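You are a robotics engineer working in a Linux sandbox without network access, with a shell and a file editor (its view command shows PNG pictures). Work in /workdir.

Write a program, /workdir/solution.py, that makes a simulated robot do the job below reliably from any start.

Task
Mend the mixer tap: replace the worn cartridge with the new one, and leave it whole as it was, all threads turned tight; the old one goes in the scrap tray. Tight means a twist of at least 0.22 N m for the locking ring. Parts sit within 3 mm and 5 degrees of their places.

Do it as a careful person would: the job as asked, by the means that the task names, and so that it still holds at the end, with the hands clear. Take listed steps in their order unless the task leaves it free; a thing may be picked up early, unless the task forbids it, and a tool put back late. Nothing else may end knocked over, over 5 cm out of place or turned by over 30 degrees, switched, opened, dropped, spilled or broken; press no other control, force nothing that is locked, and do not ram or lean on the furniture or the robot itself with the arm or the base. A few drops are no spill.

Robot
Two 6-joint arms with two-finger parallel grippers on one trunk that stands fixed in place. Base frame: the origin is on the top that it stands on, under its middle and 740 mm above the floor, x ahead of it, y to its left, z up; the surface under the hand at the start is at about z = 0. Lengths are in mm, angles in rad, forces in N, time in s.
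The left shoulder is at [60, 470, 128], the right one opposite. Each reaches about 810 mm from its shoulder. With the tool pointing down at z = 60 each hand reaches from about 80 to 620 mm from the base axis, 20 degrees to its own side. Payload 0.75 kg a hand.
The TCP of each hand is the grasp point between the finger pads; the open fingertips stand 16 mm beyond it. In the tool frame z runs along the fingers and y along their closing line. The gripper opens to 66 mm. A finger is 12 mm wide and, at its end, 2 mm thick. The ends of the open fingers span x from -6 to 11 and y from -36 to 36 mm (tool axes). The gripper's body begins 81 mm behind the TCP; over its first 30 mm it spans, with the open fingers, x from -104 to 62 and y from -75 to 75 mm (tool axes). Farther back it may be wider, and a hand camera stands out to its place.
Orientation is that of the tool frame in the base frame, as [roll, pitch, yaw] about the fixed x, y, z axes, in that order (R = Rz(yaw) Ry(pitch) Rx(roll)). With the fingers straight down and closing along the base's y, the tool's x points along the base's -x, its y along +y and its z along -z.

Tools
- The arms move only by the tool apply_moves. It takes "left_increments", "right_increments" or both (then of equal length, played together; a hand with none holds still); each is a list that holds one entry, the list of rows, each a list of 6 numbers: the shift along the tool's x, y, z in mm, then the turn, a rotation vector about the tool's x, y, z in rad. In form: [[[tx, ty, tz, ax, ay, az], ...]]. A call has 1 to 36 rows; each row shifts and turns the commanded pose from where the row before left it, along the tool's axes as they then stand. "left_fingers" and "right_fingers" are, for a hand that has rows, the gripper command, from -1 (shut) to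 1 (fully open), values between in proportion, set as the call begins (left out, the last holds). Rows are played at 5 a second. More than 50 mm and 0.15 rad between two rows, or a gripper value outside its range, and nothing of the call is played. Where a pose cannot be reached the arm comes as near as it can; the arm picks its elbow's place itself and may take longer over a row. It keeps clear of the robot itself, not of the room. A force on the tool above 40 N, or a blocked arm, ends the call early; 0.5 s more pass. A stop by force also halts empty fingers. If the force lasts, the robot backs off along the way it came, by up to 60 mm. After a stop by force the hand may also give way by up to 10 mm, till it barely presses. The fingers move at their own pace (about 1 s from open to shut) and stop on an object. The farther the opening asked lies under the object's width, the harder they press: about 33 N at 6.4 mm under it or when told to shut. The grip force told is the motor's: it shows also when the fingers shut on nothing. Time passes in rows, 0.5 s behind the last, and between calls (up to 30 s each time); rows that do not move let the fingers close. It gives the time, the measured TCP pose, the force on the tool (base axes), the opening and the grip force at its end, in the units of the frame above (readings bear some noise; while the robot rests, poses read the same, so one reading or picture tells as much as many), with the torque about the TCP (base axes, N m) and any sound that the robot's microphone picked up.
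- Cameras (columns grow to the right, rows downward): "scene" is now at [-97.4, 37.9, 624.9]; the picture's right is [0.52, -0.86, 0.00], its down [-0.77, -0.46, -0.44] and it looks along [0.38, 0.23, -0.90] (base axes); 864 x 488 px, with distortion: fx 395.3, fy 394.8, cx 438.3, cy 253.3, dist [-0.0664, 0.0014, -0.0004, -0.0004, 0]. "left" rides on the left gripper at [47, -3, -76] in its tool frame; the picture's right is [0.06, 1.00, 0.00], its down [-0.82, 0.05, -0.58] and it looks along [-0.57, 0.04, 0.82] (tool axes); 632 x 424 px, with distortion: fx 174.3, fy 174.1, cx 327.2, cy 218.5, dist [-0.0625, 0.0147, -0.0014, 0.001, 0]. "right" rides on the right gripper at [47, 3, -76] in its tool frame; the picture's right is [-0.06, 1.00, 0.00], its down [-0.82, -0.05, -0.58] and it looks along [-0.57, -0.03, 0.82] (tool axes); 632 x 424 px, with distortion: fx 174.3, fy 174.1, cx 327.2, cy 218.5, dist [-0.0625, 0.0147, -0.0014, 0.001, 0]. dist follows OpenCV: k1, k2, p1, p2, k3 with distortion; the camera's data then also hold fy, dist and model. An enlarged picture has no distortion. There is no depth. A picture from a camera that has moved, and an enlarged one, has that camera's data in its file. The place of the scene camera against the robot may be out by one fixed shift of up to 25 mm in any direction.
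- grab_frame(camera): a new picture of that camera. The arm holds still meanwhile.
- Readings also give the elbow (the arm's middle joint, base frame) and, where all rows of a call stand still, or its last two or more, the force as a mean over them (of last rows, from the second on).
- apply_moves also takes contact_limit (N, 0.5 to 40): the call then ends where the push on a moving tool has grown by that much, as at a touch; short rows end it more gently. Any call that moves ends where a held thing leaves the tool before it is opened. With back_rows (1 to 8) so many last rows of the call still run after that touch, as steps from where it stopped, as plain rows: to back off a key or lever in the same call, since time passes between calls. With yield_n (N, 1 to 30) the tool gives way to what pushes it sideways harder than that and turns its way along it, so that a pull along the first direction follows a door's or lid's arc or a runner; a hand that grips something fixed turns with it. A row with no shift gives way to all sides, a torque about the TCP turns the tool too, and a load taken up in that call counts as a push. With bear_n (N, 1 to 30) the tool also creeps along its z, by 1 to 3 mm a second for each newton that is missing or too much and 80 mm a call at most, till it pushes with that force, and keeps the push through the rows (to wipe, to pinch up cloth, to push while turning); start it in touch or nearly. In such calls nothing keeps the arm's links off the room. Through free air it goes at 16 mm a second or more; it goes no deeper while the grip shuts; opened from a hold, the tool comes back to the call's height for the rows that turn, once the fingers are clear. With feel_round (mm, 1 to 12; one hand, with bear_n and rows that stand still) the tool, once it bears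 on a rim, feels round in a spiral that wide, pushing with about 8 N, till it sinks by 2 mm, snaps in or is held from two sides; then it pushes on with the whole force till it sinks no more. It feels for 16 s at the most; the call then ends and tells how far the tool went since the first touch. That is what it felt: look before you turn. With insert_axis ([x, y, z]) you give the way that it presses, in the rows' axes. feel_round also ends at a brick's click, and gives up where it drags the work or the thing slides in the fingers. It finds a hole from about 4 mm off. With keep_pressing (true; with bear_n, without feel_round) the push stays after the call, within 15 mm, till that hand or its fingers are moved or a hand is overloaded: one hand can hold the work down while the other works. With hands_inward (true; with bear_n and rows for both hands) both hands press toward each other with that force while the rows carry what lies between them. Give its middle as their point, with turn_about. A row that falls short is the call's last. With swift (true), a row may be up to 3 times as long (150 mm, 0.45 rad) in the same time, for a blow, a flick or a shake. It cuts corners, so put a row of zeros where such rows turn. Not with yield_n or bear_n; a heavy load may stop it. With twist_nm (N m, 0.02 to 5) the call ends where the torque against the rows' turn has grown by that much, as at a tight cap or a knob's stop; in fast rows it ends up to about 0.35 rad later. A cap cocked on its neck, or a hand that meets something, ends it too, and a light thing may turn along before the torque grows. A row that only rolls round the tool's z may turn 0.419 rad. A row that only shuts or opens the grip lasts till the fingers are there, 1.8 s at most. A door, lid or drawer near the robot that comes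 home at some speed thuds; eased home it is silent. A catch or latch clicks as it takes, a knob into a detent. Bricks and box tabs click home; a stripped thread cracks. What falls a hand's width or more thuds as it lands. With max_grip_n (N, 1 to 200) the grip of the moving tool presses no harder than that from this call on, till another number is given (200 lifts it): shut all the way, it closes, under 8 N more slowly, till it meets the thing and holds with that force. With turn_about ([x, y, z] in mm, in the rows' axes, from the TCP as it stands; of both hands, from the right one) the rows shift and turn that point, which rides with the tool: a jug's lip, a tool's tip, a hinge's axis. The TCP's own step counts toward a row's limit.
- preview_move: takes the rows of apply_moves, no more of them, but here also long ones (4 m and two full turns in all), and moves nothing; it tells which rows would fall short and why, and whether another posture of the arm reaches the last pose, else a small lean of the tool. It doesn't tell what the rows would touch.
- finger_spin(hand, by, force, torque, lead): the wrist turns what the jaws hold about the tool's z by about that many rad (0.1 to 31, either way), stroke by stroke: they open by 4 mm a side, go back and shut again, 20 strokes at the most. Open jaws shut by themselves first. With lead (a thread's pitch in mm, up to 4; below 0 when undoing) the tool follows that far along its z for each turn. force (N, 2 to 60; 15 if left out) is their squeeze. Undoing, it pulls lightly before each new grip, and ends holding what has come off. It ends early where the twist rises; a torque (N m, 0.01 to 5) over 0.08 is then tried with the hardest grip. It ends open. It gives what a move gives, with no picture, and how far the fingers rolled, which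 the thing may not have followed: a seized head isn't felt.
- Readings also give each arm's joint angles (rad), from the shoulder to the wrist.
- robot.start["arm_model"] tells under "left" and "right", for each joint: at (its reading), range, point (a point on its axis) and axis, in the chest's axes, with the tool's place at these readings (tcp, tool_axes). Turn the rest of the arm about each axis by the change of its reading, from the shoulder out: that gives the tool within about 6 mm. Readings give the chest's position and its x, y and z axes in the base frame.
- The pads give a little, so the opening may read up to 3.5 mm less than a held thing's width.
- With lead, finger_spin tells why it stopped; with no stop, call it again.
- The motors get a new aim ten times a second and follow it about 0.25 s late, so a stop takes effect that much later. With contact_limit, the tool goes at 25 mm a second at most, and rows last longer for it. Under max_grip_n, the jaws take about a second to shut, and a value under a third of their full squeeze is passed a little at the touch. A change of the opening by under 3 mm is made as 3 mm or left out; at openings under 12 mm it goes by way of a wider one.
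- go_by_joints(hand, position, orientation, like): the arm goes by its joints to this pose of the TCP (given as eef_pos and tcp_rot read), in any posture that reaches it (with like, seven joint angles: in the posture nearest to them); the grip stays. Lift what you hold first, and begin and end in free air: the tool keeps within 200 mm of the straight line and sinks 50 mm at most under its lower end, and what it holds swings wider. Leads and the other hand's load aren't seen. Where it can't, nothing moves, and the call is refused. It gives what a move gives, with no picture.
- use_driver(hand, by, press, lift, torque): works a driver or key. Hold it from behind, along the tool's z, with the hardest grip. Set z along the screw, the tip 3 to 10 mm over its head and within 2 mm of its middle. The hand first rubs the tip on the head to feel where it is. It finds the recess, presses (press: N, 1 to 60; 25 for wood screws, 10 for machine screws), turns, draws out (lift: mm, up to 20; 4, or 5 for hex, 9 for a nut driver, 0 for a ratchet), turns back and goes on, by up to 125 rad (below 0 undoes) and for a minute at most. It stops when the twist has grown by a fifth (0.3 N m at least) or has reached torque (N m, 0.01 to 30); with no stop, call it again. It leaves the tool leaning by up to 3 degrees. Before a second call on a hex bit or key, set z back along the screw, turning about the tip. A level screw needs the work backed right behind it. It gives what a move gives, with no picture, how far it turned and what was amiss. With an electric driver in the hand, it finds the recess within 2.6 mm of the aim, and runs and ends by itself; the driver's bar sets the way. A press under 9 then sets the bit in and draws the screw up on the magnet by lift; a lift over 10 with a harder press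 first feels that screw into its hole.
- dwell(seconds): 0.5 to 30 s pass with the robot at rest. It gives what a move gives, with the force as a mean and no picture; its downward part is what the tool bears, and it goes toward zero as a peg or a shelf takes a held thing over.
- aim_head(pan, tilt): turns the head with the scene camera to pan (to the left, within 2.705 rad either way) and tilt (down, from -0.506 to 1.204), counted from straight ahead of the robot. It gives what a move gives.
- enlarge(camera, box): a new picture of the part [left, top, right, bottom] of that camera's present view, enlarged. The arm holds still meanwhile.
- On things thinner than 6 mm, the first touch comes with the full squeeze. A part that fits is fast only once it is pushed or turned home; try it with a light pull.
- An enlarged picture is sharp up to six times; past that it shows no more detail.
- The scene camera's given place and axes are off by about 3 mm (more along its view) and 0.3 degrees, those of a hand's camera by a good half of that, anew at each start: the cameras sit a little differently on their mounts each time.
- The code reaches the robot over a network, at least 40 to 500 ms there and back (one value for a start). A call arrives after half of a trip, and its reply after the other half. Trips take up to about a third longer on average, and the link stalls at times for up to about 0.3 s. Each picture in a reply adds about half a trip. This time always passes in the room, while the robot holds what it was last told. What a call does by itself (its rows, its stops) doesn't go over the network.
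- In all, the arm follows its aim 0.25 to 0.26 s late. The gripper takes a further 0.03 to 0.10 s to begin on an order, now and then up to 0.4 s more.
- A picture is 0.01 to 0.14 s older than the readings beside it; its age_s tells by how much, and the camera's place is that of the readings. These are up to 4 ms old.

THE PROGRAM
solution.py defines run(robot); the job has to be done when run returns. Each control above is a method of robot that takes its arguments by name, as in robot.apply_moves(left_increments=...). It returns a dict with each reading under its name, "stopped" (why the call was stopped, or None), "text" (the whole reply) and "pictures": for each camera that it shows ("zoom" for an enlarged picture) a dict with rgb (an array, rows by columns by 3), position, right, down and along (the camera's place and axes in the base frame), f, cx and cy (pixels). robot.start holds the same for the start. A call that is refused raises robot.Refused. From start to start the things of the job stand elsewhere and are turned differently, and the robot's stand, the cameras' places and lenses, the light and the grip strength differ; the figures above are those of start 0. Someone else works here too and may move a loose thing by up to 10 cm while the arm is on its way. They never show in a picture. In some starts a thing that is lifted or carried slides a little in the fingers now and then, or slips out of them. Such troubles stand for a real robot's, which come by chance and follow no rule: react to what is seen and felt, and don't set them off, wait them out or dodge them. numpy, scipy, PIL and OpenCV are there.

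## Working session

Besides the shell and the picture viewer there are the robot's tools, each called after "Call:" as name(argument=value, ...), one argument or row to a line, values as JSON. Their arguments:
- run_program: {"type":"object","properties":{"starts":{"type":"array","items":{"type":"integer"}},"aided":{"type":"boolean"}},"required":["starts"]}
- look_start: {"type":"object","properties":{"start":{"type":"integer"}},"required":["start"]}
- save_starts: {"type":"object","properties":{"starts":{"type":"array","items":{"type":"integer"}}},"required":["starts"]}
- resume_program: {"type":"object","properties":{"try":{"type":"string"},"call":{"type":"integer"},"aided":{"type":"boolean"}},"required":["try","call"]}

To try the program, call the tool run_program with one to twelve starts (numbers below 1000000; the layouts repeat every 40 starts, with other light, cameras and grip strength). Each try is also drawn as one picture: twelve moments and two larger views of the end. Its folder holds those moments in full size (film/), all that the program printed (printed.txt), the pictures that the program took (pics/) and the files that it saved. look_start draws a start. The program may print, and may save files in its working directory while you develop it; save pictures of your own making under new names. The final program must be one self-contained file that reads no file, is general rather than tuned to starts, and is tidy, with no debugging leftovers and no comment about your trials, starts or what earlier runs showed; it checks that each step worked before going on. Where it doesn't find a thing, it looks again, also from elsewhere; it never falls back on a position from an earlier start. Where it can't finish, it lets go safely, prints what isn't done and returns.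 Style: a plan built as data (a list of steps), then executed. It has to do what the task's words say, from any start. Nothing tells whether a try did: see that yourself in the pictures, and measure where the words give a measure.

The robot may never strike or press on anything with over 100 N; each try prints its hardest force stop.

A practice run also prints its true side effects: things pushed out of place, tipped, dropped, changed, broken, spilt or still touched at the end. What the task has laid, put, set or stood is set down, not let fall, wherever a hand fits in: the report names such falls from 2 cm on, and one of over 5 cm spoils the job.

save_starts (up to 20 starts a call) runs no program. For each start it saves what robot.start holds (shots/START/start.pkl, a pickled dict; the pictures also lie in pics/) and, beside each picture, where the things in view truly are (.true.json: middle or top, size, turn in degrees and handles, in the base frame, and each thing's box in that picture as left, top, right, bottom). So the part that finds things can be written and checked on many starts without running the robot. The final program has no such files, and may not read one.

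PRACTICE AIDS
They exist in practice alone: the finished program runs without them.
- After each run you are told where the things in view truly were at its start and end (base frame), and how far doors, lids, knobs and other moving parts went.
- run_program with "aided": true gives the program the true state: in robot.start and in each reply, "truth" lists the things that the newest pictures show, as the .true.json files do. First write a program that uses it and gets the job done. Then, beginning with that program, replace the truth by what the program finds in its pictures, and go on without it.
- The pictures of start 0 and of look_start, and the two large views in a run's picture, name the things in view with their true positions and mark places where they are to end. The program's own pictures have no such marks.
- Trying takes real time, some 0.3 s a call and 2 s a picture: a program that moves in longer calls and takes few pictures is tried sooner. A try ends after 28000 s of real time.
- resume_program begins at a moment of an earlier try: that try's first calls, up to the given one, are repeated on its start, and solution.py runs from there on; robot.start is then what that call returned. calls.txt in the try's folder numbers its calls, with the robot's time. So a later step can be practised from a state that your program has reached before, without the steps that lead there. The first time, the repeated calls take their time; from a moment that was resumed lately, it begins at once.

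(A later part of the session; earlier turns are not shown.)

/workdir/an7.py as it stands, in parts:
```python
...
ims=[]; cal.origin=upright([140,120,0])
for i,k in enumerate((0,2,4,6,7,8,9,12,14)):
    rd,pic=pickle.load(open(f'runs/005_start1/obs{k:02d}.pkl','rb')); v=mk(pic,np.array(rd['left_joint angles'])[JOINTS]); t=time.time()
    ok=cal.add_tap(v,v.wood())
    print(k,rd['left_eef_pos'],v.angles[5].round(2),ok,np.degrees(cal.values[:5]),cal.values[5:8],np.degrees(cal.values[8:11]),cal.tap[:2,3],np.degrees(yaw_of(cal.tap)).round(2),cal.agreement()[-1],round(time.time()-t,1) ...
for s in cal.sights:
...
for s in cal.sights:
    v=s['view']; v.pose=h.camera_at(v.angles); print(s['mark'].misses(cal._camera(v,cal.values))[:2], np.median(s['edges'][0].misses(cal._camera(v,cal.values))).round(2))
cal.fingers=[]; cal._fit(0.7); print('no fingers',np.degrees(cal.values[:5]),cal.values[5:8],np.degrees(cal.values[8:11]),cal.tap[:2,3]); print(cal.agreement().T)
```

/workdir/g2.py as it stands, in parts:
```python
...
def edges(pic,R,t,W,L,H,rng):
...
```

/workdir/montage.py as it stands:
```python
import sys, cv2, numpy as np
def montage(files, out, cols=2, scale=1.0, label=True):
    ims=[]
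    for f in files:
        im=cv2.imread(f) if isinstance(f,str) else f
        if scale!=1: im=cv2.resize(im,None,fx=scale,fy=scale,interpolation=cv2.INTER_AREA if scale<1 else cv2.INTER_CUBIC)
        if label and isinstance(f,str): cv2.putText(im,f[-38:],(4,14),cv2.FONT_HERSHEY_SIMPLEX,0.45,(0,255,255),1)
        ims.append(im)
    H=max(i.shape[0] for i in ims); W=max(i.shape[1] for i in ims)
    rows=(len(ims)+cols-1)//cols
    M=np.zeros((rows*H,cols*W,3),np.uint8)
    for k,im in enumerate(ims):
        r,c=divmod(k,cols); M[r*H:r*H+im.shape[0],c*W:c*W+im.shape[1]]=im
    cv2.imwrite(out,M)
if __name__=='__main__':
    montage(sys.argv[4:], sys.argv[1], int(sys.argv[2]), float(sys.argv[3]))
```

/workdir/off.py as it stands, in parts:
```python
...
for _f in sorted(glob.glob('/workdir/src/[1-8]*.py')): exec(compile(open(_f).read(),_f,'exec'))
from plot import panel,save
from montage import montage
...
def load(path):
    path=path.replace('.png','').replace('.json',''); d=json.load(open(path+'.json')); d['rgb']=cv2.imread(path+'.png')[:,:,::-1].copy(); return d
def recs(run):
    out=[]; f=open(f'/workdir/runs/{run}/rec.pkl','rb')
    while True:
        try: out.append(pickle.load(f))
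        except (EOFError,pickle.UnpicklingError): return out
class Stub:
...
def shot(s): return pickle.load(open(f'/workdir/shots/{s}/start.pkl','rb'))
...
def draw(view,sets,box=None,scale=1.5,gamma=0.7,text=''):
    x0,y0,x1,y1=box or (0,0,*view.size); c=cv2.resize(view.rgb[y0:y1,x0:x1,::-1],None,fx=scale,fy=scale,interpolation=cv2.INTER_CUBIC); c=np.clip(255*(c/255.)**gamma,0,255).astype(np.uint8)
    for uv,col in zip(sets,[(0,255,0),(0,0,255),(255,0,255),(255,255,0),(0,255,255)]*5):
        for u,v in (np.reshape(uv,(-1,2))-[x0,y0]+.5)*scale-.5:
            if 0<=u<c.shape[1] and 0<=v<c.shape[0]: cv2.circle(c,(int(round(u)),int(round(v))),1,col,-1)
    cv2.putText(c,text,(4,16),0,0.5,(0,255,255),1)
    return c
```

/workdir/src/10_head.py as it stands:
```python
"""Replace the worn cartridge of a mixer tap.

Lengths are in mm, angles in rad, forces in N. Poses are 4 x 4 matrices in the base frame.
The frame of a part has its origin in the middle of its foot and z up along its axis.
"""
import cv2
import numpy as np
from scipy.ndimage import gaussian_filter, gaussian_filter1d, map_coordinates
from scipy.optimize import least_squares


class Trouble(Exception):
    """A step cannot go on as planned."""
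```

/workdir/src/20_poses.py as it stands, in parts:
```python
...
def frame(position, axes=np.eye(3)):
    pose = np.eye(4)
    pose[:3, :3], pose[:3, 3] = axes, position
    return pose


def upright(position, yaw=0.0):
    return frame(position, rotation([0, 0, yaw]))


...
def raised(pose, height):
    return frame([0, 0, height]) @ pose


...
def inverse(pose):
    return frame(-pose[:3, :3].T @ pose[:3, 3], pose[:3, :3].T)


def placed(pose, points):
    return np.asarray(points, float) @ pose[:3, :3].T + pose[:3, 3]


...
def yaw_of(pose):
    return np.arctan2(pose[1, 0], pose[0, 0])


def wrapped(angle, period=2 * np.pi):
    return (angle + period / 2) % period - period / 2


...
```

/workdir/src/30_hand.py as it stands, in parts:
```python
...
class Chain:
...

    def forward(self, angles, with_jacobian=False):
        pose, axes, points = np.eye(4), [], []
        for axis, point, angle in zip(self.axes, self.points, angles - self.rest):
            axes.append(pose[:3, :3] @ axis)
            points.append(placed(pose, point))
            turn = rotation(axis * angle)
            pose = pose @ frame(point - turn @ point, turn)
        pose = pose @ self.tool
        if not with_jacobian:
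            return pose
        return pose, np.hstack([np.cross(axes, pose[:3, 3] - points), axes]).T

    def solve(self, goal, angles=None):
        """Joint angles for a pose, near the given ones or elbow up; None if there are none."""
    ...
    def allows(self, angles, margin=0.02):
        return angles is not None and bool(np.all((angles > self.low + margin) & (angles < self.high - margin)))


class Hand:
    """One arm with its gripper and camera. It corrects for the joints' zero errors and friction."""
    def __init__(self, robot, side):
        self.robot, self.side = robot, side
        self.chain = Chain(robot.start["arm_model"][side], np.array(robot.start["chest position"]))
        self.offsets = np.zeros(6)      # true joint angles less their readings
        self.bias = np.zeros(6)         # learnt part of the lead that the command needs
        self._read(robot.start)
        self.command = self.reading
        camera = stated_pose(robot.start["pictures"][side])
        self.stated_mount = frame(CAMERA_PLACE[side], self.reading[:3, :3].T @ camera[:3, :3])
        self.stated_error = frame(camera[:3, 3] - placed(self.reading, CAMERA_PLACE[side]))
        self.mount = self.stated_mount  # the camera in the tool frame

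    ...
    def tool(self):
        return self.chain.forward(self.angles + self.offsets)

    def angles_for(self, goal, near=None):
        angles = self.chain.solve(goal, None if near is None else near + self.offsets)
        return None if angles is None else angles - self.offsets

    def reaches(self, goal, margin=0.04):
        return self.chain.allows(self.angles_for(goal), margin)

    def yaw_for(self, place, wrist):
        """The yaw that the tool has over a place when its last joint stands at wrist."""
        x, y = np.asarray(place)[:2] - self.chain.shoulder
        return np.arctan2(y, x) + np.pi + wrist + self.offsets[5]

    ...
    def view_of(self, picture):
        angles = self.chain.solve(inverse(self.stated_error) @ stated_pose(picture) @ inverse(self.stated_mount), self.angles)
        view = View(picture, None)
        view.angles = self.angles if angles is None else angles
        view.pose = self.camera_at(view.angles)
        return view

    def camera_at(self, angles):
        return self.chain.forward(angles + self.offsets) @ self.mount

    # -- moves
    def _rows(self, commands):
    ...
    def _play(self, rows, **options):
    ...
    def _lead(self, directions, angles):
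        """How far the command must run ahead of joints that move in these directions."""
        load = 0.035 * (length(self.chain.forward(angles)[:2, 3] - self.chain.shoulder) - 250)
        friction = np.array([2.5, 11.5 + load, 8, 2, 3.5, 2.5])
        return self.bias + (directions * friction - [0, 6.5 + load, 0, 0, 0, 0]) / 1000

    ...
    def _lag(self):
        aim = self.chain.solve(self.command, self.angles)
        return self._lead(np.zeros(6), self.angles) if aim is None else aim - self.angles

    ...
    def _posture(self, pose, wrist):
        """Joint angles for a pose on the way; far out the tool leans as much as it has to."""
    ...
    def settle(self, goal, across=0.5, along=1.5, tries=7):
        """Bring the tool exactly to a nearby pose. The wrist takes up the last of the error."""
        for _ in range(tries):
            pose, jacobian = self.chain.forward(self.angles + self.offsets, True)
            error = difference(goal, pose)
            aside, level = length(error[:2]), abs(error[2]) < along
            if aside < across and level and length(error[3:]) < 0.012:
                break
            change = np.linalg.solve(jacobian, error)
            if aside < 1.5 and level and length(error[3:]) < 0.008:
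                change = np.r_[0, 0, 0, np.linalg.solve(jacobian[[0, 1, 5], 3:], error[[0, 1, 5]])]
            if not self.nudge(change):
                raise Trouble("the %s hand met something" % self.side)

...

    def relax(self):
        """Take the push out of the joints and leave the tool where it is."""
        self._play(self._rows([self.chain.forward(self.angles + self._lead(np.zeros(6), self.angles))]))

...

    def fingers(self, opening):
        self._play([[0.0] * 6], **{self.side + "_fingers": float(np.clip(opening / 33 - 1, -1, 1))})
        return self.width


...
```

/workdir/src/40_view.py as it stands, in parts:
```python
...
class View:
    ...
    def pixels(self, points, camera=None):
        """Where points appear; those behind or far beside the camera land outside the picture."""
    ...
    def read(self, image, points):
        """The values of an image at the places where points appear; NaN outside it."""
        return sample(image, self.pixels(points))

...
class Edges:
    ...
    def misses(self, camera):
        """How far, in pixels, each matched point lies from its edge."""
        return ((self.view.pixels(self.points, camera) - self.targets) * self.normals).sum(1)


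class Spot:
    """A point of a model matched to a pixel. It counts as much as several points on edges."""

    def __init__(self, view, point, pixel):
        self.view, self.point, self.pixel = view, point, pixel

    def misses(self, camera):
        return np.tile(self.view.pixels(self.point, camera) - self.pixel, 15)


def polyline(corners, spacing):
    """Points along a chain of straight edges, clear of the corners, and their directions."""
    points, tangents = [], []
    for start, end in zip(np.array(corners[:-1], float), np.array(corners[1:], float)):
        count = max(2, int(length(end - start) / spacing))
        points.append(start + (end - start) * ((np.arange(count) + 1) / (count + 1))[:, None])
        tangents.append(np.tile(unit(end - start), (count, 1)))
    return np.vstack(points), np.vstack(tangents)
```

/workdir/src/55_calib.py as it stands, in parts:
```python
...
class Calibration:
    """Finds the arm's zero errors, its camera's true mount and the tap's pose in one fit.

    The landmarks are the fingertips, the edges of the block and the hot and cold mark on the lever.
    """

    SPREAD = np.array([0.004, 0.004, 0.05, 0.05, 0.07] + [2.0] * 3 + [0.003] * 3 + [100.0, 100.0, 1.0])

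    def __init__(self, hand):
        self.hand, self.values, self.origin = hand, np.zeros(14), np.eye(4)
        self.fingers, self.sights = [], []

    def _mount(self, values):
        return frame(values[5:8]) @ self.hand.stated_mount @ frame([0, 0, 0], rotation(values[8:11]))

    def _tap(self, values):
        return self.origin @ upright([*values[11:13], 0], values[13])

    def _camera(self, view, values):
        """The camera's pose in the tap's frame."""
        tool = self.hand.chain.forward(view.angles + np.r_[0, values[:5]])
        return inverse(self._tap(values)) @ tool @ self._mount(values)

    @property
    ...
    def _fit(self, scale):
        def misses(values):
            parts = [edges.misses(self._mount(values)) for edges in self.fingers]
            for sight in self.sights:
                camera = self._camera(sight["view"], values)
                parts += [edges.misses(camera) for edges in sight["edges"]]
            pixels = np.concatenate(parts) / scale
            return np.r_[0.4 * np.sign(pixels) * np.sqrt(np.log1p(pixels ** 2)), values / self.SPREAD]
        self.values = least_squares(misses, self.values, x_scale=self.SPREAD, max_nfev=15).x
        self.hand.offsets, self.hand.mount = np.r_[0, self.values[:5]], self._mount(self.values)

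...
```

View /workdir/v/a.png

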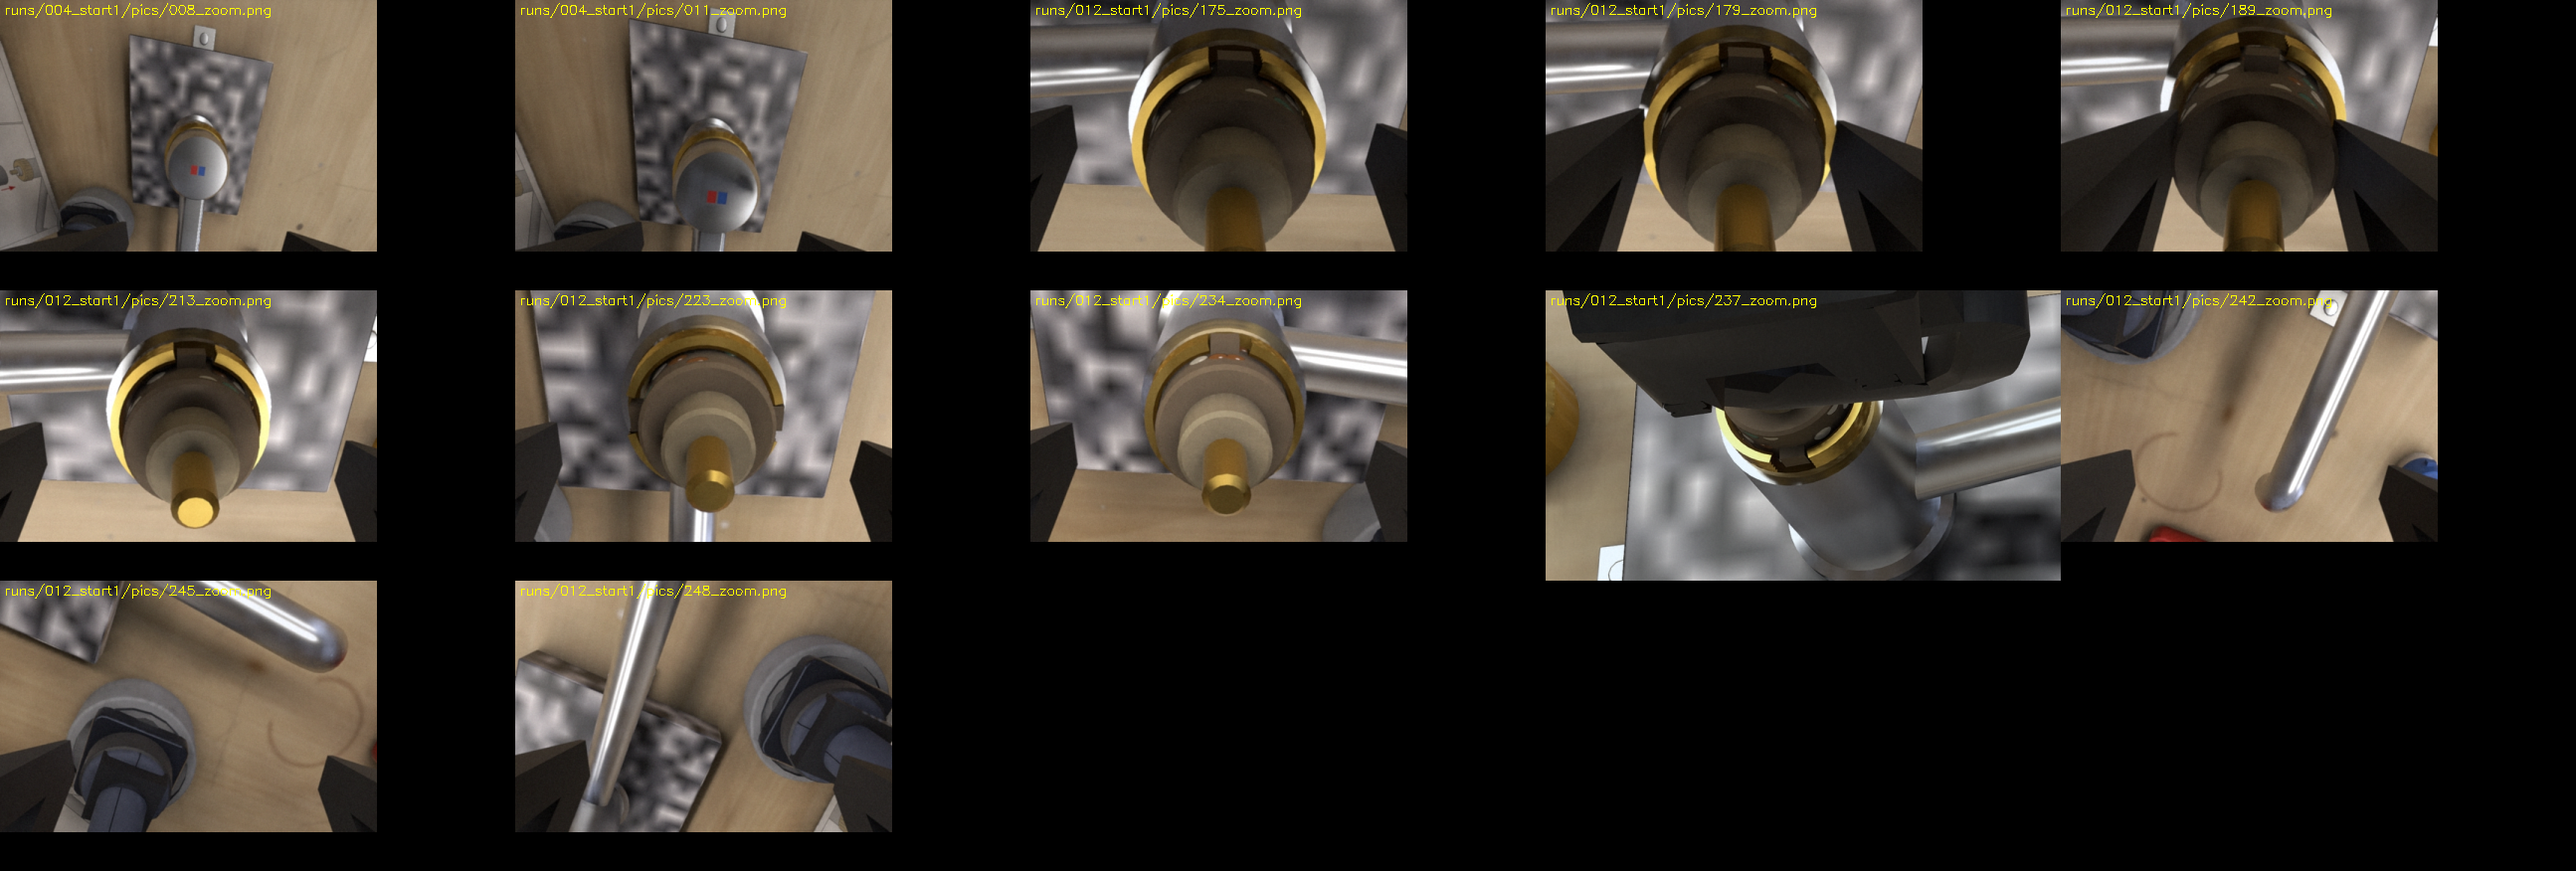

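```bash
cd /workdir && sed -n '/^def run/,$p' runs/010_start1/solution.py; cut -c1-170 runs/010_start1/log.txt | head -90
```

```text
def run(robot):
    c=np.array([130,130,141])
    a=Arm(robot,'left',MODEL)
    R=dR.T@down(np.pi/2)
    a.cp=a.p+[-1,-0.3,-6.7]
    def at(z,dx=0,dy=0): return np.array([c[0]+dx,c[1]+dy,z])-dp
    sg=-1
    for k in range(6):
        a.roll(2.6-sg*a.q[5]); Rk=a.R.copy(); y=np.arctan2((dR@Rk)[1,0],(dR@Rk)[0,0])
        settle(a,at(148+1.7*k),dR.T@down(y))
        a.go(a.cp,hold=5,fingers=-1,tag='grip'); tr(robot,only='ring')
        qc=a.q+np.array([0,-22,-8,0,3,0])*1e-3
        a.go(a.k.fk(qc)[0],tag='bias')
        for j in range(4):
            r=a.roll(-1.3,dz=0.5); tr(robot,r,'ring')
        z=truth(r)['locking ring']['centre'][2]
        a.go(a.cp+[0,0,4],tag='pull'); r=robot.grab_frame(camera='left'); tr(robot,r,only='ring')
        if truth(r)['locking ring']['centre'][2]>z+2: break
        a.go(a.cp+[0,0,-10],tag='relax')
        a.go(a.cp,hold=3,fingers=1,tag='open')
    for k in range(5):
        r=a.go(a.cp+[0,0,8],tag='lift');  tr(robot,r,'ring')
    tr(robot); robot.enlarge(camera='left',box=[220,90,430,230])
    a.roll(-sg*a.q[5]+0.2)
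    tr(robot); robot.enlarge(camera='left',box=[220,110,430,270])
roll     49.7 p [131.8 134.8 141.7] err [0.3 0.4 5. ] q6 -2.6 lag [  2.3   5.8  10.3  -1.9 -16.2  -1.3] F [ 1.1 -4.4  6.1] T [ 0.3   0.14 -0.01] w 66.0 0.0 
settle 5 err [ 0.3 -0.2  0.1] [-0.44 -0.16 -0.11] F [ 2.8 -8.9  0.1] T [ 0.29  0.17 -0.03]
grip     56.6 p [131.9 137.3 143.3] err [ 1.77  1.32 -4.21] q6 -2.59 lag [  7.2 -18.9   7.6  -2.  -17.2  13.1] F [  3.4 -12.5   2.4] T [ 0.6  -0.14  0.01] w 52.8 30.2 
      T locking ring [130.0, 130.0, 141.0] [52.0, 52.0, 24.0] 90.0 0 [129.0, 153.0]
bias     58.0 p [131.9 137.2 143.3] err [-0.27  1.07 -9.8 ] q6 -2.59 lag [  2.2 -22.4  -7.6  -3.9   2.7   9.2] F [ -1.7  -1.  -20.6] T [-0.3  -0.27  0.06] w 52.8 30.3 
roll     59.7 p [131.7 138.2 143.9] err [-0.49  2.07 -9.69] q6 -1.3 lag [  3.  -22.5  -7.2  -5.3  -3.   20.2] F [ -0.3  -0.1 -17.2] T [-0.48 -0.04 -0.04] w 52.6 30.0 
      T locking ring [130.0, 130.0, 142.0] [52.0, 52.0, 24.0] 164.0 0 [130.0, 153.0]
roll     61.5 p [130.4 139.1 144.3] err [-1.8   2.96 -9.79] q6 -0.01 lag [  0.3 -22.4  -7.9  -5.9  -7.9  26.2] F [ -2.3   2.4 -13.6] T [-0.16 -0.08 -0.05] w 52.5 29.0 
      T locking ring [130.0, 130.0, 142.0] [52.0, 52.0, 24.0] -124.0 0 [130.0, 154.0]
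roll     63.2 p [128.6 137.3 145.3] err [-3.62  1.16 -9.29] q6 1.29 lag [ -2.6 -22.2  -6.5 -12.3  -3.2  24.4] F [ -1.2  -4.7 -13.6] T [ 0.34  0.23 -0.04] w 52.2 28.3 
      T locking ring [130.0, 130.0, 142.0] [52.0, 52.0, 24.0] -51.0 0 [131.0, 154.0]
roll     65.0 p [130.7 135.7 146.2] err [-1.54 -0.44 -8.89] q6 2.59 lag [ -1.3 -23.6  -3.   -5.9   1.9  23.2] F [ -0.5  -3.  -17.1] T [-0.02  0.1  -0.03] w 52.0 27.5 
      T locking ring [130.0, 130.0, 143.0] [52.0, 52.0, 24.0] 23.0 0 [131.0, 155.0]
pull     65.9 p [130.6 135.9 146.9] err [ -1.64  -0.24 -12.19] q6 2.6 lag [ -1.2 -27.5  -9.9  -6.5   9.5  11.7] F [ -1.8   0.6 -23.2] T [-0.49 -0.03  0.04] w 52.0 28.0 
      T locking ring [130.0, 130.0, 143.0] [52.0, 52.0, 24.0] 23.0 0 [131.0, 155.0]
relax    67.2 p [130.7 136.  147.1] err [-1.54 -0.14 -1.99] q6 2.6 lag [ -1.2 -17.   13.   -5.5 -21.1  10.4] F [ -0.6 -10.5   5.6] T [0.5  0.34 0.05] w 52.0 28.1 
open     69.0 p [132.  136.3 147.1] err [-0.24  0.16 -1.99] q6 2.6 lag [  3.2 -15.9  11.7  -6.5 -19.3  15.1] F [ 1.  -7.8  2.2] T [0.27 0.03 0.02] w 66.0 0.1 
roll     73.3 p [132.9 137.1 146.5] err [ 0.66  0.96 -2.59] q6 -2.59 lag [  6.1 -14.6   8.   -6.2 -16.8   8.6] F [ 0.  -3.4 -1.3] T [-0.04 -0.06  0.  ] w 66.0 0.0 
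settle 2 err [ 0.  -0.3 -0.1] [-0.02  0.22  0.24] F [-2.3 11.9 -3.9] T [-0.02 -0.09 -0.09]
grip     77.7 p [132.1 136.9 144.3] err [2.9  5.18 0.63] q6 -2.59 lag [ 11.    3.   -1.8   1.4 -19.5  15. ] F [1.4 5.3 3.1] T [ 0.21 -0.09  0.  ] w 51.4 30.2 
      T locking ring [130.0, 130.0, 143.0] [52.0, 52.0, 24.0] 20.0 0 [131.0, 155.0]
bias     79.0 p [132.1 136.9 144.6] err [-0.27  1.14 -9.5 ] q6 -2.59 lag [  1.8 -16.6 -13.4  -3.3  11.1   8.2] F [ -2.    3.4 -22.5] T [-0.26 -0.26  0.02] w 51.4 30.2 
roll     80.8 p [131.7 138.3 145.8] err [-0.69  2.54 -8.8 ] q6 -1.3 lag [  1.5 -17.3 -10.3  -3.   -0.8  18.8] F [ -0.7   2.4 -22. ] T [-0.57  0.05 -0.01] w 51.4 30.2 
      T locking ring [130.0, 130.0, 143.0] [52.0, 52.0, 24.0] 94.0 0 [131.0, 155.0]
roll     82.7 p [130.6 138.3 146.4] err [-1.81  2.55 -8.7 ] q6 -0.0 lag [  1.7 -20.3  -6.9  -8.8  -7.5  20. ] F [ -3.6   8.4 -18.5] T [-0.32 -0.09 -0.1 ] w 51.4 29.7 
      T locking ring [130.0, 130.0, 144.0] [52.0, 52.0, 24.0] 168.0 0 [132.0, 155.0]
roll     84.5 p [129.7 137.4 147.6] err [-2.73  1.65 -7.99] q6 1.29 lag [  0.7 -19.7  -5.1 -12.8  -6.8  27.5] F [ -1.4   0.1 -12.8] T [-0.09  0.09 -0.11] w 51.4 30.2 
      T locking ring [130.0, 130.0, 144.0] [52.0, 52.0, 24.0] -118.0 0 [132.0, 156.0]
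roll     86.3 p [130.8 136.3 148.1] err [-1.66  0.56 -7.99] q6 2.6 lag [  0.7 -20.8  -3.5  -8.9  -2.5  22.8] F [ -1.4  -0.3 -15.8] T [-0.1   0.2  -0.03] w 51.4 30.2 
      T locking ring [130.0, 130.0, 144.0] [52.0, 52.0, 24.0] -43.0 0 [133.0, 156.0]
pull     87.2 p [130.8 136.3 148.3] err [ -1.66   0.56 -11.79] q6 2.61 lag [  0.4 -24.5 -12.1  -8.4   8.6  13.7] F [ -2.    2.1 -26.4] T [-0.46 -0.14 -0.04] w 51.4 30.1 
      T locking ring [130.0, 130.0, 145.0] [52.0, 52.0, 24.0] -43.0 0 [133.0, 156.0]
relax    88.5 p [130.9 136.4 148.4] err [-1.56  0.66 -1.69] q6 2.6 lag [  0.8 -16.1  12.6  -8.1 -24.6  12.6] F [-0.8 -6.4  6.8] T [ 0.47  0.16 -0.01] w 51.4 30.0 
open     90.2 p [132.4 135.5 148.2] err [-0.06 -0.24 -1.89] q6 2.61 lag [  2.1 -15.6  11.7  -4.1 -17.   10.3] F [ 1.  -8.9  3.3] T [ 0.24  0.18 -0.03] w 66.0 0.1 
roll     94.6 p [133.3 136.  148. ] err [ 0.84  0.26 -2.09] q6 -2.59 lag [  3.8 -14.8  10.   -1.9 -16.   -2.5] F [  1.9 -11.2   4. ] T [0.32 0.05 0.01] w 66.0 0.1 
settle 2 err [-0.3  0.3 -0.7] [ 0.2  -0.01 -0.07] F [  3.  -10.9   0.2] T [-0.23 -0.08  0.03]
grip     98.8 p [130.8 137.8 145.8] err [ 2.13 -1.   -4.78] q6 -2.58 lag [  7.1 -22.    9.2  -2.7  -8.2  14.9] F [  4.1 -15.5   1.2] T [ 0.6  -0.08 -0.01] w 51.4 30.0 
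      T locking ring [130.0, 130.0, 144.0] [52.0, 52.0, 24.0] -43.0 0 [133.0, 156.0]
bias     100.1 p [130.7 137.8 145.9] err [-0.35  1.1  -9.67] q6 -2.58 lag [  1.3 -17.9 -12.5  -2.9   9.6  10.8] F [ -1.7   2.7 -23.5] T [-0.43 -0.05  0.  ] w 51.4 29.6 
roll     101.9 p [130.7 137.4 146.4] err [-0.37  0.7  -9.67] q6 -1.29 lag [  2.1 -19.2 -10.9  -4.8   9.   23.8] F [ -1.    3.3 -24.7] T [-0.43  0.01 -0.08] w 51.4 29.9 
      T locking ring [130.0, 130.0, 145.0] [52.0, 52.0, 24.0] 31.0 0 [133.0, 157.0]
roll     103.8 p [131.1 137.5 147.5] err [ 0.01  0.81 -9.07] q6 0.02 lag [  2.2 -19.5  -8.5  -2.9   5.4  16. ] F [ -0.5   0.4 -20.7] T [-0.52  0.   -0.09] w 51.4 30.1 
      T locking ring [130.0, 130.0, 145.0] [52.0, 52.0, 24.0] 106.0 0 [134.0, 157.0]
roll     105.6 p [130.9 137.6 147.7] err [-0.21  0.92 -9.37] q6 1.31 lag [  2.2 -21.3  -7.6  -3.8   3.   24.8] F [ -1.6   3.7 -23.4] T [-0.55 -0.02 -0.04] w 51.4 30.1 
      T locking ring [130.0, 130.0, 146.0] [52.0, 52.0, 24.0] 180.0 0 [134.0, 158.0]
roll     107.3 p [130.8 137.6 148.9] err [-0.33  0.92 -8.67] q6 2.61 lag [  2.9 -22.1  -4.3  -5.7  -1.9  23.1] F [ -1.3   0.7 -17.8] T [-0.36  0.15 -0.04] w 51.4 30.1 
      T locking ring [130.0, 130.0, 146.0] [52.0, 52.0, 24.0] -105.0 0 [134.0, 158.0]
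pull     108.3 p [130.8 137.7 149.1] err [ -0.33   1.02 -12.47] q6 2.62 lag [  2.9 -25.1 -13.8  -5.5   9.9  18.4] F [ -1.2   3.  -27.2] T [-0.4   0.06 -0.03] w 51.4 29.9 
      T locking ring [130.0, 130.0, 146.0] [52.0, 52.0, 24.0] -105.0 0 [134.0, 158.0]
relax    109.6 p [130.9 137.7 149.2] err [-0.23  1.02 -2.37] q6 2.62 lag [  2.6 -18.1  12.7  -4.3 -25.1  14.7] F [ 1.4 -8.8  3.7] T [ 0.47  0.29 -0.06] w 51.4 29.8 
open     111.3 p [131.5 136.9 147.8] err [ 0.37  0.22 -3.77] q6 2.62 lag [  3.4 -16.7   6.4  -3.7 -11.6  10.8] F [ 1.2 -7.1 -0.1] T [-0.06 -0.04  0.03] w 66.0 0.1 
roll     115.8 p [131.5 137.  148.1] err [ 0.37  0.32 -3.47] q6 -2.59 lag [  3.  -15.4   6.   -3.  -11.4   3.2] F [ 2.7 -8.9  1.5] T [0.26 0.13 0.01] w 66.0 0.0 
settle 3 err [ 0.  -0.1  0. ] [ 0.2   0.33 -0.05] F [ 0.2 -4.6 -1.9] T [-0.19 -0.14  0.01]
grip     120.9 p [131.1 137.1 148.6] err [ 0.62  0.58 -2.99] q6 -2.6 lag [  5.6 -15.    7.   -5.8 -13.8  10.1] F [ 1.  -5.5 -0.1] T [0.41 0.02 0.06] w 51.6 30.6 
      T locking ring [130.0, 130.0, 146.0] [52.0, 52.0, 24.0] -105.0 0 [134.0, 158.0]
bias     122.2 p [130.9 137.2 149. ] err [-0.44  1.11 -9.39] q6 -2.61 lag [  2.8 -18.  -11.5  -5.8   7.5  15. ] F [ -2.    2.5 -21.6] T [-0.45 -0.09  0.01] w 51.6 29.8 
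roll     124.0 p [131.3 137.6 149.4] err [-0.06  1.52 -9.49] q6 -1.31 lag [  4.  -18.7 -11.1  -5.6   5.1  20.3] F [ -1.7   4.8 -21.2] T [-0.53  0.03  0.  ] w 51.4 30.3 
      T locking ring [130.0, 130.0, 147.0] [52.0, 52.0, 24.0] -31.0 0 [135.0, 158.0]
roll     125.7 p [130.7 137.9 150.1] err [-0.68  1.83 -9.29] q6 -0.01 lag [  2.5 -19.5  -9.4  -5.6   0.5  18.9] F [ -0.4   5.7 -17.5] T [-0.52 -0.01 -0.05] w 51.4 29.7 
      T locking ring [130.0, 130.0, 147.0] [52.0, 52.0, 24.0] 44.0 0 [135.0, 159.0]
roll     127.5 p [130.7 137.9 152.8] err [-0.7   1.83 -7.09] q6 1.28 lag [  3.3 -20.4  -1.   -7.  -11.5  24.8] F [-1.  -2.2 -5.7] T [ 0.01 -0.02 -0.03] w 51.4 29.6 
      T locking ring [130.0, 130.0, 149.0] [52.0, 52.0, 24.0] 118.0 1 [137.0, 161.0]
roll     129.2 p [130.7 137.9 153.5] err [-0.72  1.84 -6.89] q6 2.59 lag [  2.1 -19.9  -0.8  -5.  -11.7  21. ] F [-1.  -2.2 -5.7] T [-0.15  0.01 -0.02] w 51.4 29.8 
      T locking ring [130.0, 130.0, 150.0] [52.0, 52.0, 24.0] -167.0 2 [137.0, 163.0]
pull     130.2 p [130.9 138.1 155.8] err [-0.52  2.04 -8.59] q6 2.6 lag [  2.  -22.4  -3.7  -3.5  -9.3   9.5] F [-0.5  3.  -8. ] T [-0.28  0.02  0.06] w 51.4 29.8 
      T locking ring [130.0, 131.0, 153.0] [52.0, 52.0, 24.0] -167.0 2 [140.0, 166.0]
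lift     131.5 p [131.1 138.  162.3] err [ -0.32   1.94 -10.09] q6 2.6 lag [  2.9 -27.4  -3.1  -4.3 -11.3  12.4] F [-0.6  0.4 -9.1] T [-0.31  0.   -0.01] w 51.4 29.7 
      T locking ring [130.0, 131.0, 159.0] [52.0, 52.0, 24.0] -167.0 2 [145.0, 172.0]
lift     132.4 p [131.1 137.8 170.3] err [ -0.32   1.74 -10.09] q6 2.6 lag [  2.9 -27.2  -3.3  -4.4 -11.2  10.2] F [-0.9  1.2 -9.2] T [-0.29  0.01  0.01] w 51.4 29.5 
      T locking ring [130.0, 131.0, 167.0] [52.0, 52.0, 24.0] -166.0 2 [154.0, 180.0]
lift     133.4 p [131.2 137.5 177.9] err [ -0.22   1.44 -10.49] q6 2.6 lag [  2.9 -27.7  -4.1  -4.4 -10.   10.2] F [-1.3  1.3 -9.1] T [-0.31  0.    0.  ] w 51.4 29.8 
      T locking ring [131.0, 130.0, 174.0] [52.0, 52.0, 24.0] -166.0 2 [161.0, 187.0]
lift     134.3 p [131.3 137.9 186.2] err [ -0.12   1.84 -10.19] q6 2.6 lag [  3.5 -25.5  -5.6  -4.3 -10.7  10.6] F [-0.7  0.2 -8.6] T [-0.3   0.05 -0.03] w 51.4 29.4 
      T locking ring [131.0, 131.0, 183.0] [52.0, 52.0, 24.0] -166.0 2 [169.0, 196.0]
lift     135.2 p [131.5 136.4 194.7] err [ 0.08  0.34 -9.69] q6 2.61 lag [  2.6 -27.6  -1.3  -3.7 -10.1   9.7] F [ 0.6  0.8 -8.7] T [-0.34  0.02  0.  ] w 51.4 29.7 
      T locking ring [131.0, 129.0, 191.0] [52.0, 52.0, 24.0] -166.0 2 [178.0, 204.0]
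      T new cartridge [260.0, -45.0, 34.0] [35.0, 41.0, 68.0] 21.0 0 [0.0, 68.0]
      T locking ring [131.0, 130.0, 191.0] [52.0, 52.0, 24.0] -166.0 2 [178.0, 204.0]
      T tap lever [307.0, 217.0, 23.0] [121.0, 45.0, 45.0] 95.0 0 [0.0, 45.0]
      T worn cartridge [130.0, 130.0, 146.0] [35.0, 41.0, 68.0] 90.0 0 [112.0, 180.0]
roll     138.7 p [131.7 137.3 197.5] err [ 0.28  1.24 -6.89] q6 -0.19 lag [  2.8 -20.9   0.4  -1.9 -13.9  -2.9] F [-1.   0.6 -6.9] T [-0.19 -0.07  0.04] w 51.4 29.7 
      T new cartridge [260.0, -45.0, 34.0] [35.0, 41.0, 68.0] 21.0 0 [0.0, 68.0]
      T locking ring [131.0, 129.0, 194.0] [52.0, 52.0, 24.0] 33.0 1 [182.0, 206.0]
      T tap lever [307.0, 217.0, 23.0] [121.0, 45.0, 45.0] 95.0 0 [0.0, 45.0]
      T worn cartridge [130.0, 130.0, 146.0] [35.0, 41.0, 68.0] 90.0 0 [112.0, 180.0]
```

```bash
cd /workdir && df -h . | tail -1 && python3 - <<'EOF'
p='src/10_head.py'; s=open(p).read()
s=s.replace("import cv2\n","import copy\n\nimport cv2\n"); open(p,'w').write(s)
p='src/30_hand.py'; s=open(p).read()
s=s.replace('''    def forward(self, angles, with_jacobian=False):''','''    def corrected(self, offsets, lift):
        """The same arm with its joints beyond their readings by offsets, and standing higher by lift."""
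        chain = copy.copy(self)
        chain.rest, chain.points, chain.tool = self.rest - offsets, self.points + [0, 0, lift], raised(self.tool, lift)
        return chain

    def forward(self, angles, with_jacobian=False):''')
s=s.replace('''        self.offsets = np.zeros(6)      # true joint angles less their readings
''','''        self.true = self.chain          # where the readings really put the tool
''')
s=s.replace('''        return self.chain.forward(self.angles + self.offsets)

    def angles_for(self, goal, near=None):
        angles = self.chain.solve(goal, None if near is None else near + self.offsets)
        return None if angles is None else angles - self.offsets

    def reaches(self, goal, margin=0.04):
        return self.chain.allows(self.angles_for(goal), margin)
''','''        return self.true.forward(self.angles)

    def reaches(self, goal, margin=0.04):
        return self.chain.allows(self.true.solve(goal), margin)
''')
s=s.replace("return np.arctan2(y, x) + np.pi + wrist + self.offsets[5]","return np.arctan2(y, x) + np.pi + wrist + (self.chain.rest - self.true.rest)[5]")
s=s.replace('''        view.pose = self.camera_at(view.angles)
        return view

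    def camera_at(self, angles):
        return self.chain.forward(angles + self.offsets) @ self.mount
''','''        view.pose = self.true.forward(view.angles) @ self.mount
        return view
''')
s=s.replace("self.angles_for(","self.true.solve(").replace("self.chain.forward(self.angles + self.offsets, True)","self.true.forward(self.angles, True)")
s=s.replace('''        start, final = self.tool, self.true.solve(goal)
        if not self.chain.allows(final):
            raise Trouble("the %s arm cannot reach there" % self.side)
''','''        start, final = self.tool, self.true.solve(goal)
        if not self.chain.allows(final):
            final = self._posture(goal, np.clip(wrapped(yaw_of(goal) - self.yaw_for(goal[:2, 3], 0)), -3, 3))
''')
a=s.index("    def relax(self):"); b=s.index("    def fingers(self, opening):")
s=s[:a]+'''    def _leaning(self, depth):
        """The command that would take the tool this much further down, or that leaves it at rest."""
        change = np.linalg.solve(self.true.forward(self.angles, True)[1], [0, 0, -depth, 0, 0, 0])
        return self.chain.forward(self.angles + change + self._lead(np.tanh(change / 0.0005), self.angles))

    def press(self, depth):
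        """Push down as for a move by depth; below zero pull up; with zero stop pushing."""
        return self._play(self._rows([self._leaning(depth)]))

    def roll(self, angle, depth=None, advance=0.0, pace=0.3, **options):
        """Turn about the tool's axis (clockwise from above), pressing by depth and going along the axis."""
        count = int(abs(angle) / pace) + 1
        rows = [] if depth is None else self._rows([self._leaning(depth)])
        return self._play(rows + [[0, 0, advance / count, 0, 0, angle / count]] * count, **options)

    @property
    def wind_up(self):
        """How far the last joint is held back from turning clockwise."""
        return -self._lag()[5]

'''+s[b:]
open(p,'w').write(s)
p='src/55_calib.py'; s=open(p).read()
s=s.replace("[100.0, 100.0, 1.0])","[100.0, 100.0, 1.0, 3.0])").replace("np.zeros(14)","np.zeros(15)")
s=s.replace('''        tool = self.hand.chain.forward(view.angles + np.r_[0, values[:5]])
        return inverse(self._tap(values)) @ tool @ self._mount(values)
''','''        return inverse(self._tap(values)) @ self._chain(values).forward(view.angles) @ self._mount(values)
''')
s=s.replace('''    def _mount(self, values):''','''    def _chain(self, values):
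        return self.hand.chain.corrected(np.r_[0, values[:5]], values[14])

    def _mount(self, values):''')
s=s.replace("self.hand.offsets, self.hand.mount = np.r_[0, self.values[:5]], self._mount(self.values)","self.hand.true, self.hand.mount = self._chain(self.values), self._mount(self.values)")
open(p,'w').write(s)
EOF
grep -n "offsets" src/*.py; sed -i 's/v.pose=h.camera_at(v.angles); //' an7.py; sed -i 's/cal.tap\[:2,3\],np.degrees/cal.values[14].round(1),cal.tap[:2,3],np.degrees/' an7.py; sed -i 's/enumerate((0,2,4,6,7,8,9,12,14))/enumerate((12,3,8,14))/' an7.py;  python3 an7.py
```

```text
/dev/vda        252G  1.7G   80G   3% /
src/30_hand.py:21:    def corrected(self, offsets, lift):
src/30_hand.py:22:        """The same arm with its joints beyond their readings by offsets, and standing higher by lift."""
src/30_hand.py:24:        chain.rest, chain.points, chain.tool = self.rest - offsets, self.points + [0, 0, lift], raised(self.tool, lift)
src/40_view.py:125:        offsets = np.arange(-reach - 4, reach + 4.01, 0.5)
src/40_view.py:126:        lines = centres[:, None] + offsets[:, None] * normals[:, None]
src/40_view.py:131:        offsets, rows = offsets[7:-7], np.arange(len(points))
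src/40_view.py:134:        best = 1 + (worth * (1 - 0.6 * np.abs(offsets[1:-1]) / reach)).argmax(1)
src/40_view.py:140:        self.targets = (centres + (offsets[best] + fine)[:, None] * normals)[self.found]
[-15.   0.][-20. -10.][-5.  0.][-15.   0.][-5. -5.][ -5. -10.][0. 0.][-15.   5.][-5.  0.][-5.  0.][-15.   0.][-10.   0.][-15.   5.][ 0. -5.][-10. -30.][-5.  0.][-10.   0.][-15.  10.][-15.   0.][-5.  0.]
True [ 1.24 -2.2  -0.15]
12 [128.8, 146.7, 236.9] -0.21 True [-0.11 -0.1  -2.39 -1.87  0.04] [ 1.26 -2.19 -0.17] [-0.02 -0.17 -0.03] 2.9 [139.79 132.49] -93.54 [75.    0.01] 1.0
3 [130.5, 128.1, 235.7] -1.77 True [-0.12 -0.09 -2.19 -1.74  1.43] [ 1.27 -2.56 -0.25] [-0.03  0.04  0.05] 2.8 [139.14 133.01] -92.07 [89.    0.17] 1.1
8 [129.9, 128.7, 236.3] 2.15 True [-0.1  -0.08 -2.27 -1.73  2.74] [ 1.23 -2.48 -0.32] [ 0.02 -0.03 -0.01] 2.6 [139.44 133.39] -90.77 [68.  1.] 1.5
14 [130.1, 113.0, 241.2] -0.2 True [-0.12 -0.03 -2.4  -1.79  4.25] [ 1.19 -2.35 -0.28] [ 0.04 -0.09 -0.03] 3.2 [140.31 133.49] -89.27 [106.     0.23] 2.4
[[ 76.    88.    71.   106.  ]
 [  0.93   2.41   2.13   0.23]]
0.31412905828026405
[-0.09 -0.93] 0.17
[-0.18 -2.41] 0.03
[-2.13 -0.23] 0.3
[-0.17  0.23] 0.0
no fingers [-0.11 -0.01 -2.27 -1.72  4.24] [ 1.81 -3.03 -0.59] [-0.09  0.02  0.03] [139.26 133.96]
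[[ 76.    88.    71.   106.  ]
 [  1.03   0.58   0.2    0.45]]
```

```bash
cd /workdir && python3 - <<'EOF'
p='src/10_head.py'; s=open(p).read()
s=s.replace("from scipy.optimize import least_squares\n",""); open(p,'w').write(s)
p='src/40_view.py'; s=open(p).read()
s=s.replace('''"""A point of a model matched to a pixel. It counts as much as several points on edges."""''','''"""A point of a model matched to a pixel. It counts as much as many points on edges."""''')
s=s.replace("return np.tile(self.view.pixels(self.point, camera) - self.pixel, 15)","return np.tile((self.view.pixels(self.point, camera) - self.pixel) / 3, 120)")
s=s.replace('''def polyline(''','''def robust_fit(misses, values, spread, scale, rounds=5):
    """The values, about spread away from zero, that make the misses least. Misses beyond scale count little."""
    for _ in range(rounds):
        now = misses(values)
        slopes = np.array([misses(values + step) - now for step in np.diag(spread * 1e-4)]) / 1e-4
        weighted = slopes * 0.2 / (scale ** 2 + now ** 2)
        values = values - spread * np.linalg.solve(weighted @ slopes.T + np.eye(len(values)), weighted @ now + values / spread)
    return values


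def polyline(''')
open(p,'w').write(s)
p='src/55_calib.py'; s=open(p).read()
s=s.replace('''            pixels = np.concatenate(parts) / scale
            return np.r_[0.4 * np.sign(pixels) * np.sqrt(np.log1p(pixels ** 2)), values / self.SPREAD]
        self.values = least_squares(misses, self.values, x_scale=self.SPREAD, max_nfev=15).x
''','''            return np.concatenate(parts)
        self.values = robust_fit(misses, self.values, self.SPREAD, scale)
''')
open(p,'w').write(s)
s=open('off.py').read(); s=s.replace("from plot import","from scipy.optimize import least_squares\nfrom plot import"); open('off.py','w').write(s)
s=open('an7.py').read(); s=s.replace("[:2], np.median","[:2]*3, np.median"); open('an7.py','w').write(s)
EOF
python3 an7.py
```

```text
[-15.   0.][-20. -10.][-5.  0.][-15.   0.][-5. -5.][ -5. -10.][0. 0.][-15.   5.][-5.  0.][-5.  0.][-15.   0.][-10.   0.][-15.   5.][ 0. -5.][-10. -30.][-5.  0.][-10.   0.][-15.  10.][-15.   0.][-5.  0.]
True [ 1.25 -2.14 -0.15]
12 [128.8, 146.7, 236.9] -0.21 True [-0.11 -0.1  -2.42 -1.88  0.04] [ 1.27 -2.13 -0.16] [-0.03 -0.2  -0.04] 2.9 [139.89 132.43] -93.55 [75.  0.] 0.7
3 [130.5, 128.1, 235.7] -1.77 True [-0.12 -0.09 -2.19 -1.74  1.41] [ 1.27 -2.56 -0.24] [-0.03  0.04  0.05] 2.8 [139.12 133.01] -92.09 [89.    0.06] 0.7
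8 [129.9, 128.7, 236.3] 2.15 True [-0.1  -0.07 -2.27 -1.71  2.81] [ 1.22 -2.51 -0.3 ] [ 0.03 -0.02 -0.03] 2.6 [139.37 133.58] -90.69 [68.    0.25] 1.0
14 [130.1, 113.0, 241.2] -0.2 True [-0.12 -0.   -2.34 -1.75  4.19] [ 1.22 -2.51 -0.3 ] [ 0.03 -0.04 -0.08] 2.8 [139.65 133.81] -89.28 [102.     0.27] 1.2
[[ 76.    88.    71.   102.  ]
 [  0.23   0.32   0.32   0.27]]
0.4216187231099773
[-0.7  -0.59] 0.31
[-0.31 -0.96] -0.02
[-0.97  0.03] 0.42
[-0.81  0.25] 0.19
no fingers [-0.15  0.04 -2.27 -1.74  4.24] [ 1.83 -3.04 -0.24] [-0.1   0.03  0.03] [139.23 134.11]
[[ 76.    88.    71.   106.  ]
 [  0.26   0.13   0.09   0.2 ]]
```

```bash
cd /workdir && cat > an12.py <<'EOF'
from off import *
D=recs('013_start1'); st=D[0][2]; st['pictures']=shot(1)['pictures']; h=Hand(Stub(st),'left')
h.true=h.chain.corrected(np.radians([0,-0.12,0,-2.34,-1.75,4.19]),2.8); h.mount=frame([1.22,-2.5,-0.3])@h.stated_mount
tap=upright([139.65,133.8,0],np.radians(-89.28-0.7))
P=np.array([[24,0,88],[100,0,106],[175,0,124],[183,0,105],[0,0,190],[98,0,200]])
files=sorted(f for f in glob.glob('runs/013_start1/pics/*left.png') if '000_' not in f); ims=[]; fi=0
for name,kw,r,note in D:
    if name=='apply_moves': last=r
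    if name=='grab_frame':
        if fi in (10,16,21,9):
            h.angles=np.array(last['left_joint angles'])[JOINTS]; v=h.view_of(load(files[fi])); 
            G=np.array([[x,0,z] for x in range(0,221,20) for z in range(60,161,20)])
            uv=v.pixels(placed(tap,G)); lo=np.maximum(uv.min(0)-10,0).astype(int); hi=np.minimum(uv.max(0)+10,v.size).astype(int)
            ims.append(draw(v,[uv,v.pixels(placed(tap,P))],(*lo,*hi),scale=900/(hi-lo)[0]))
        fi+=1
montage(ims,'v/a.png',2)
EOF
python3 an12.py
```

```text
(no output)
```

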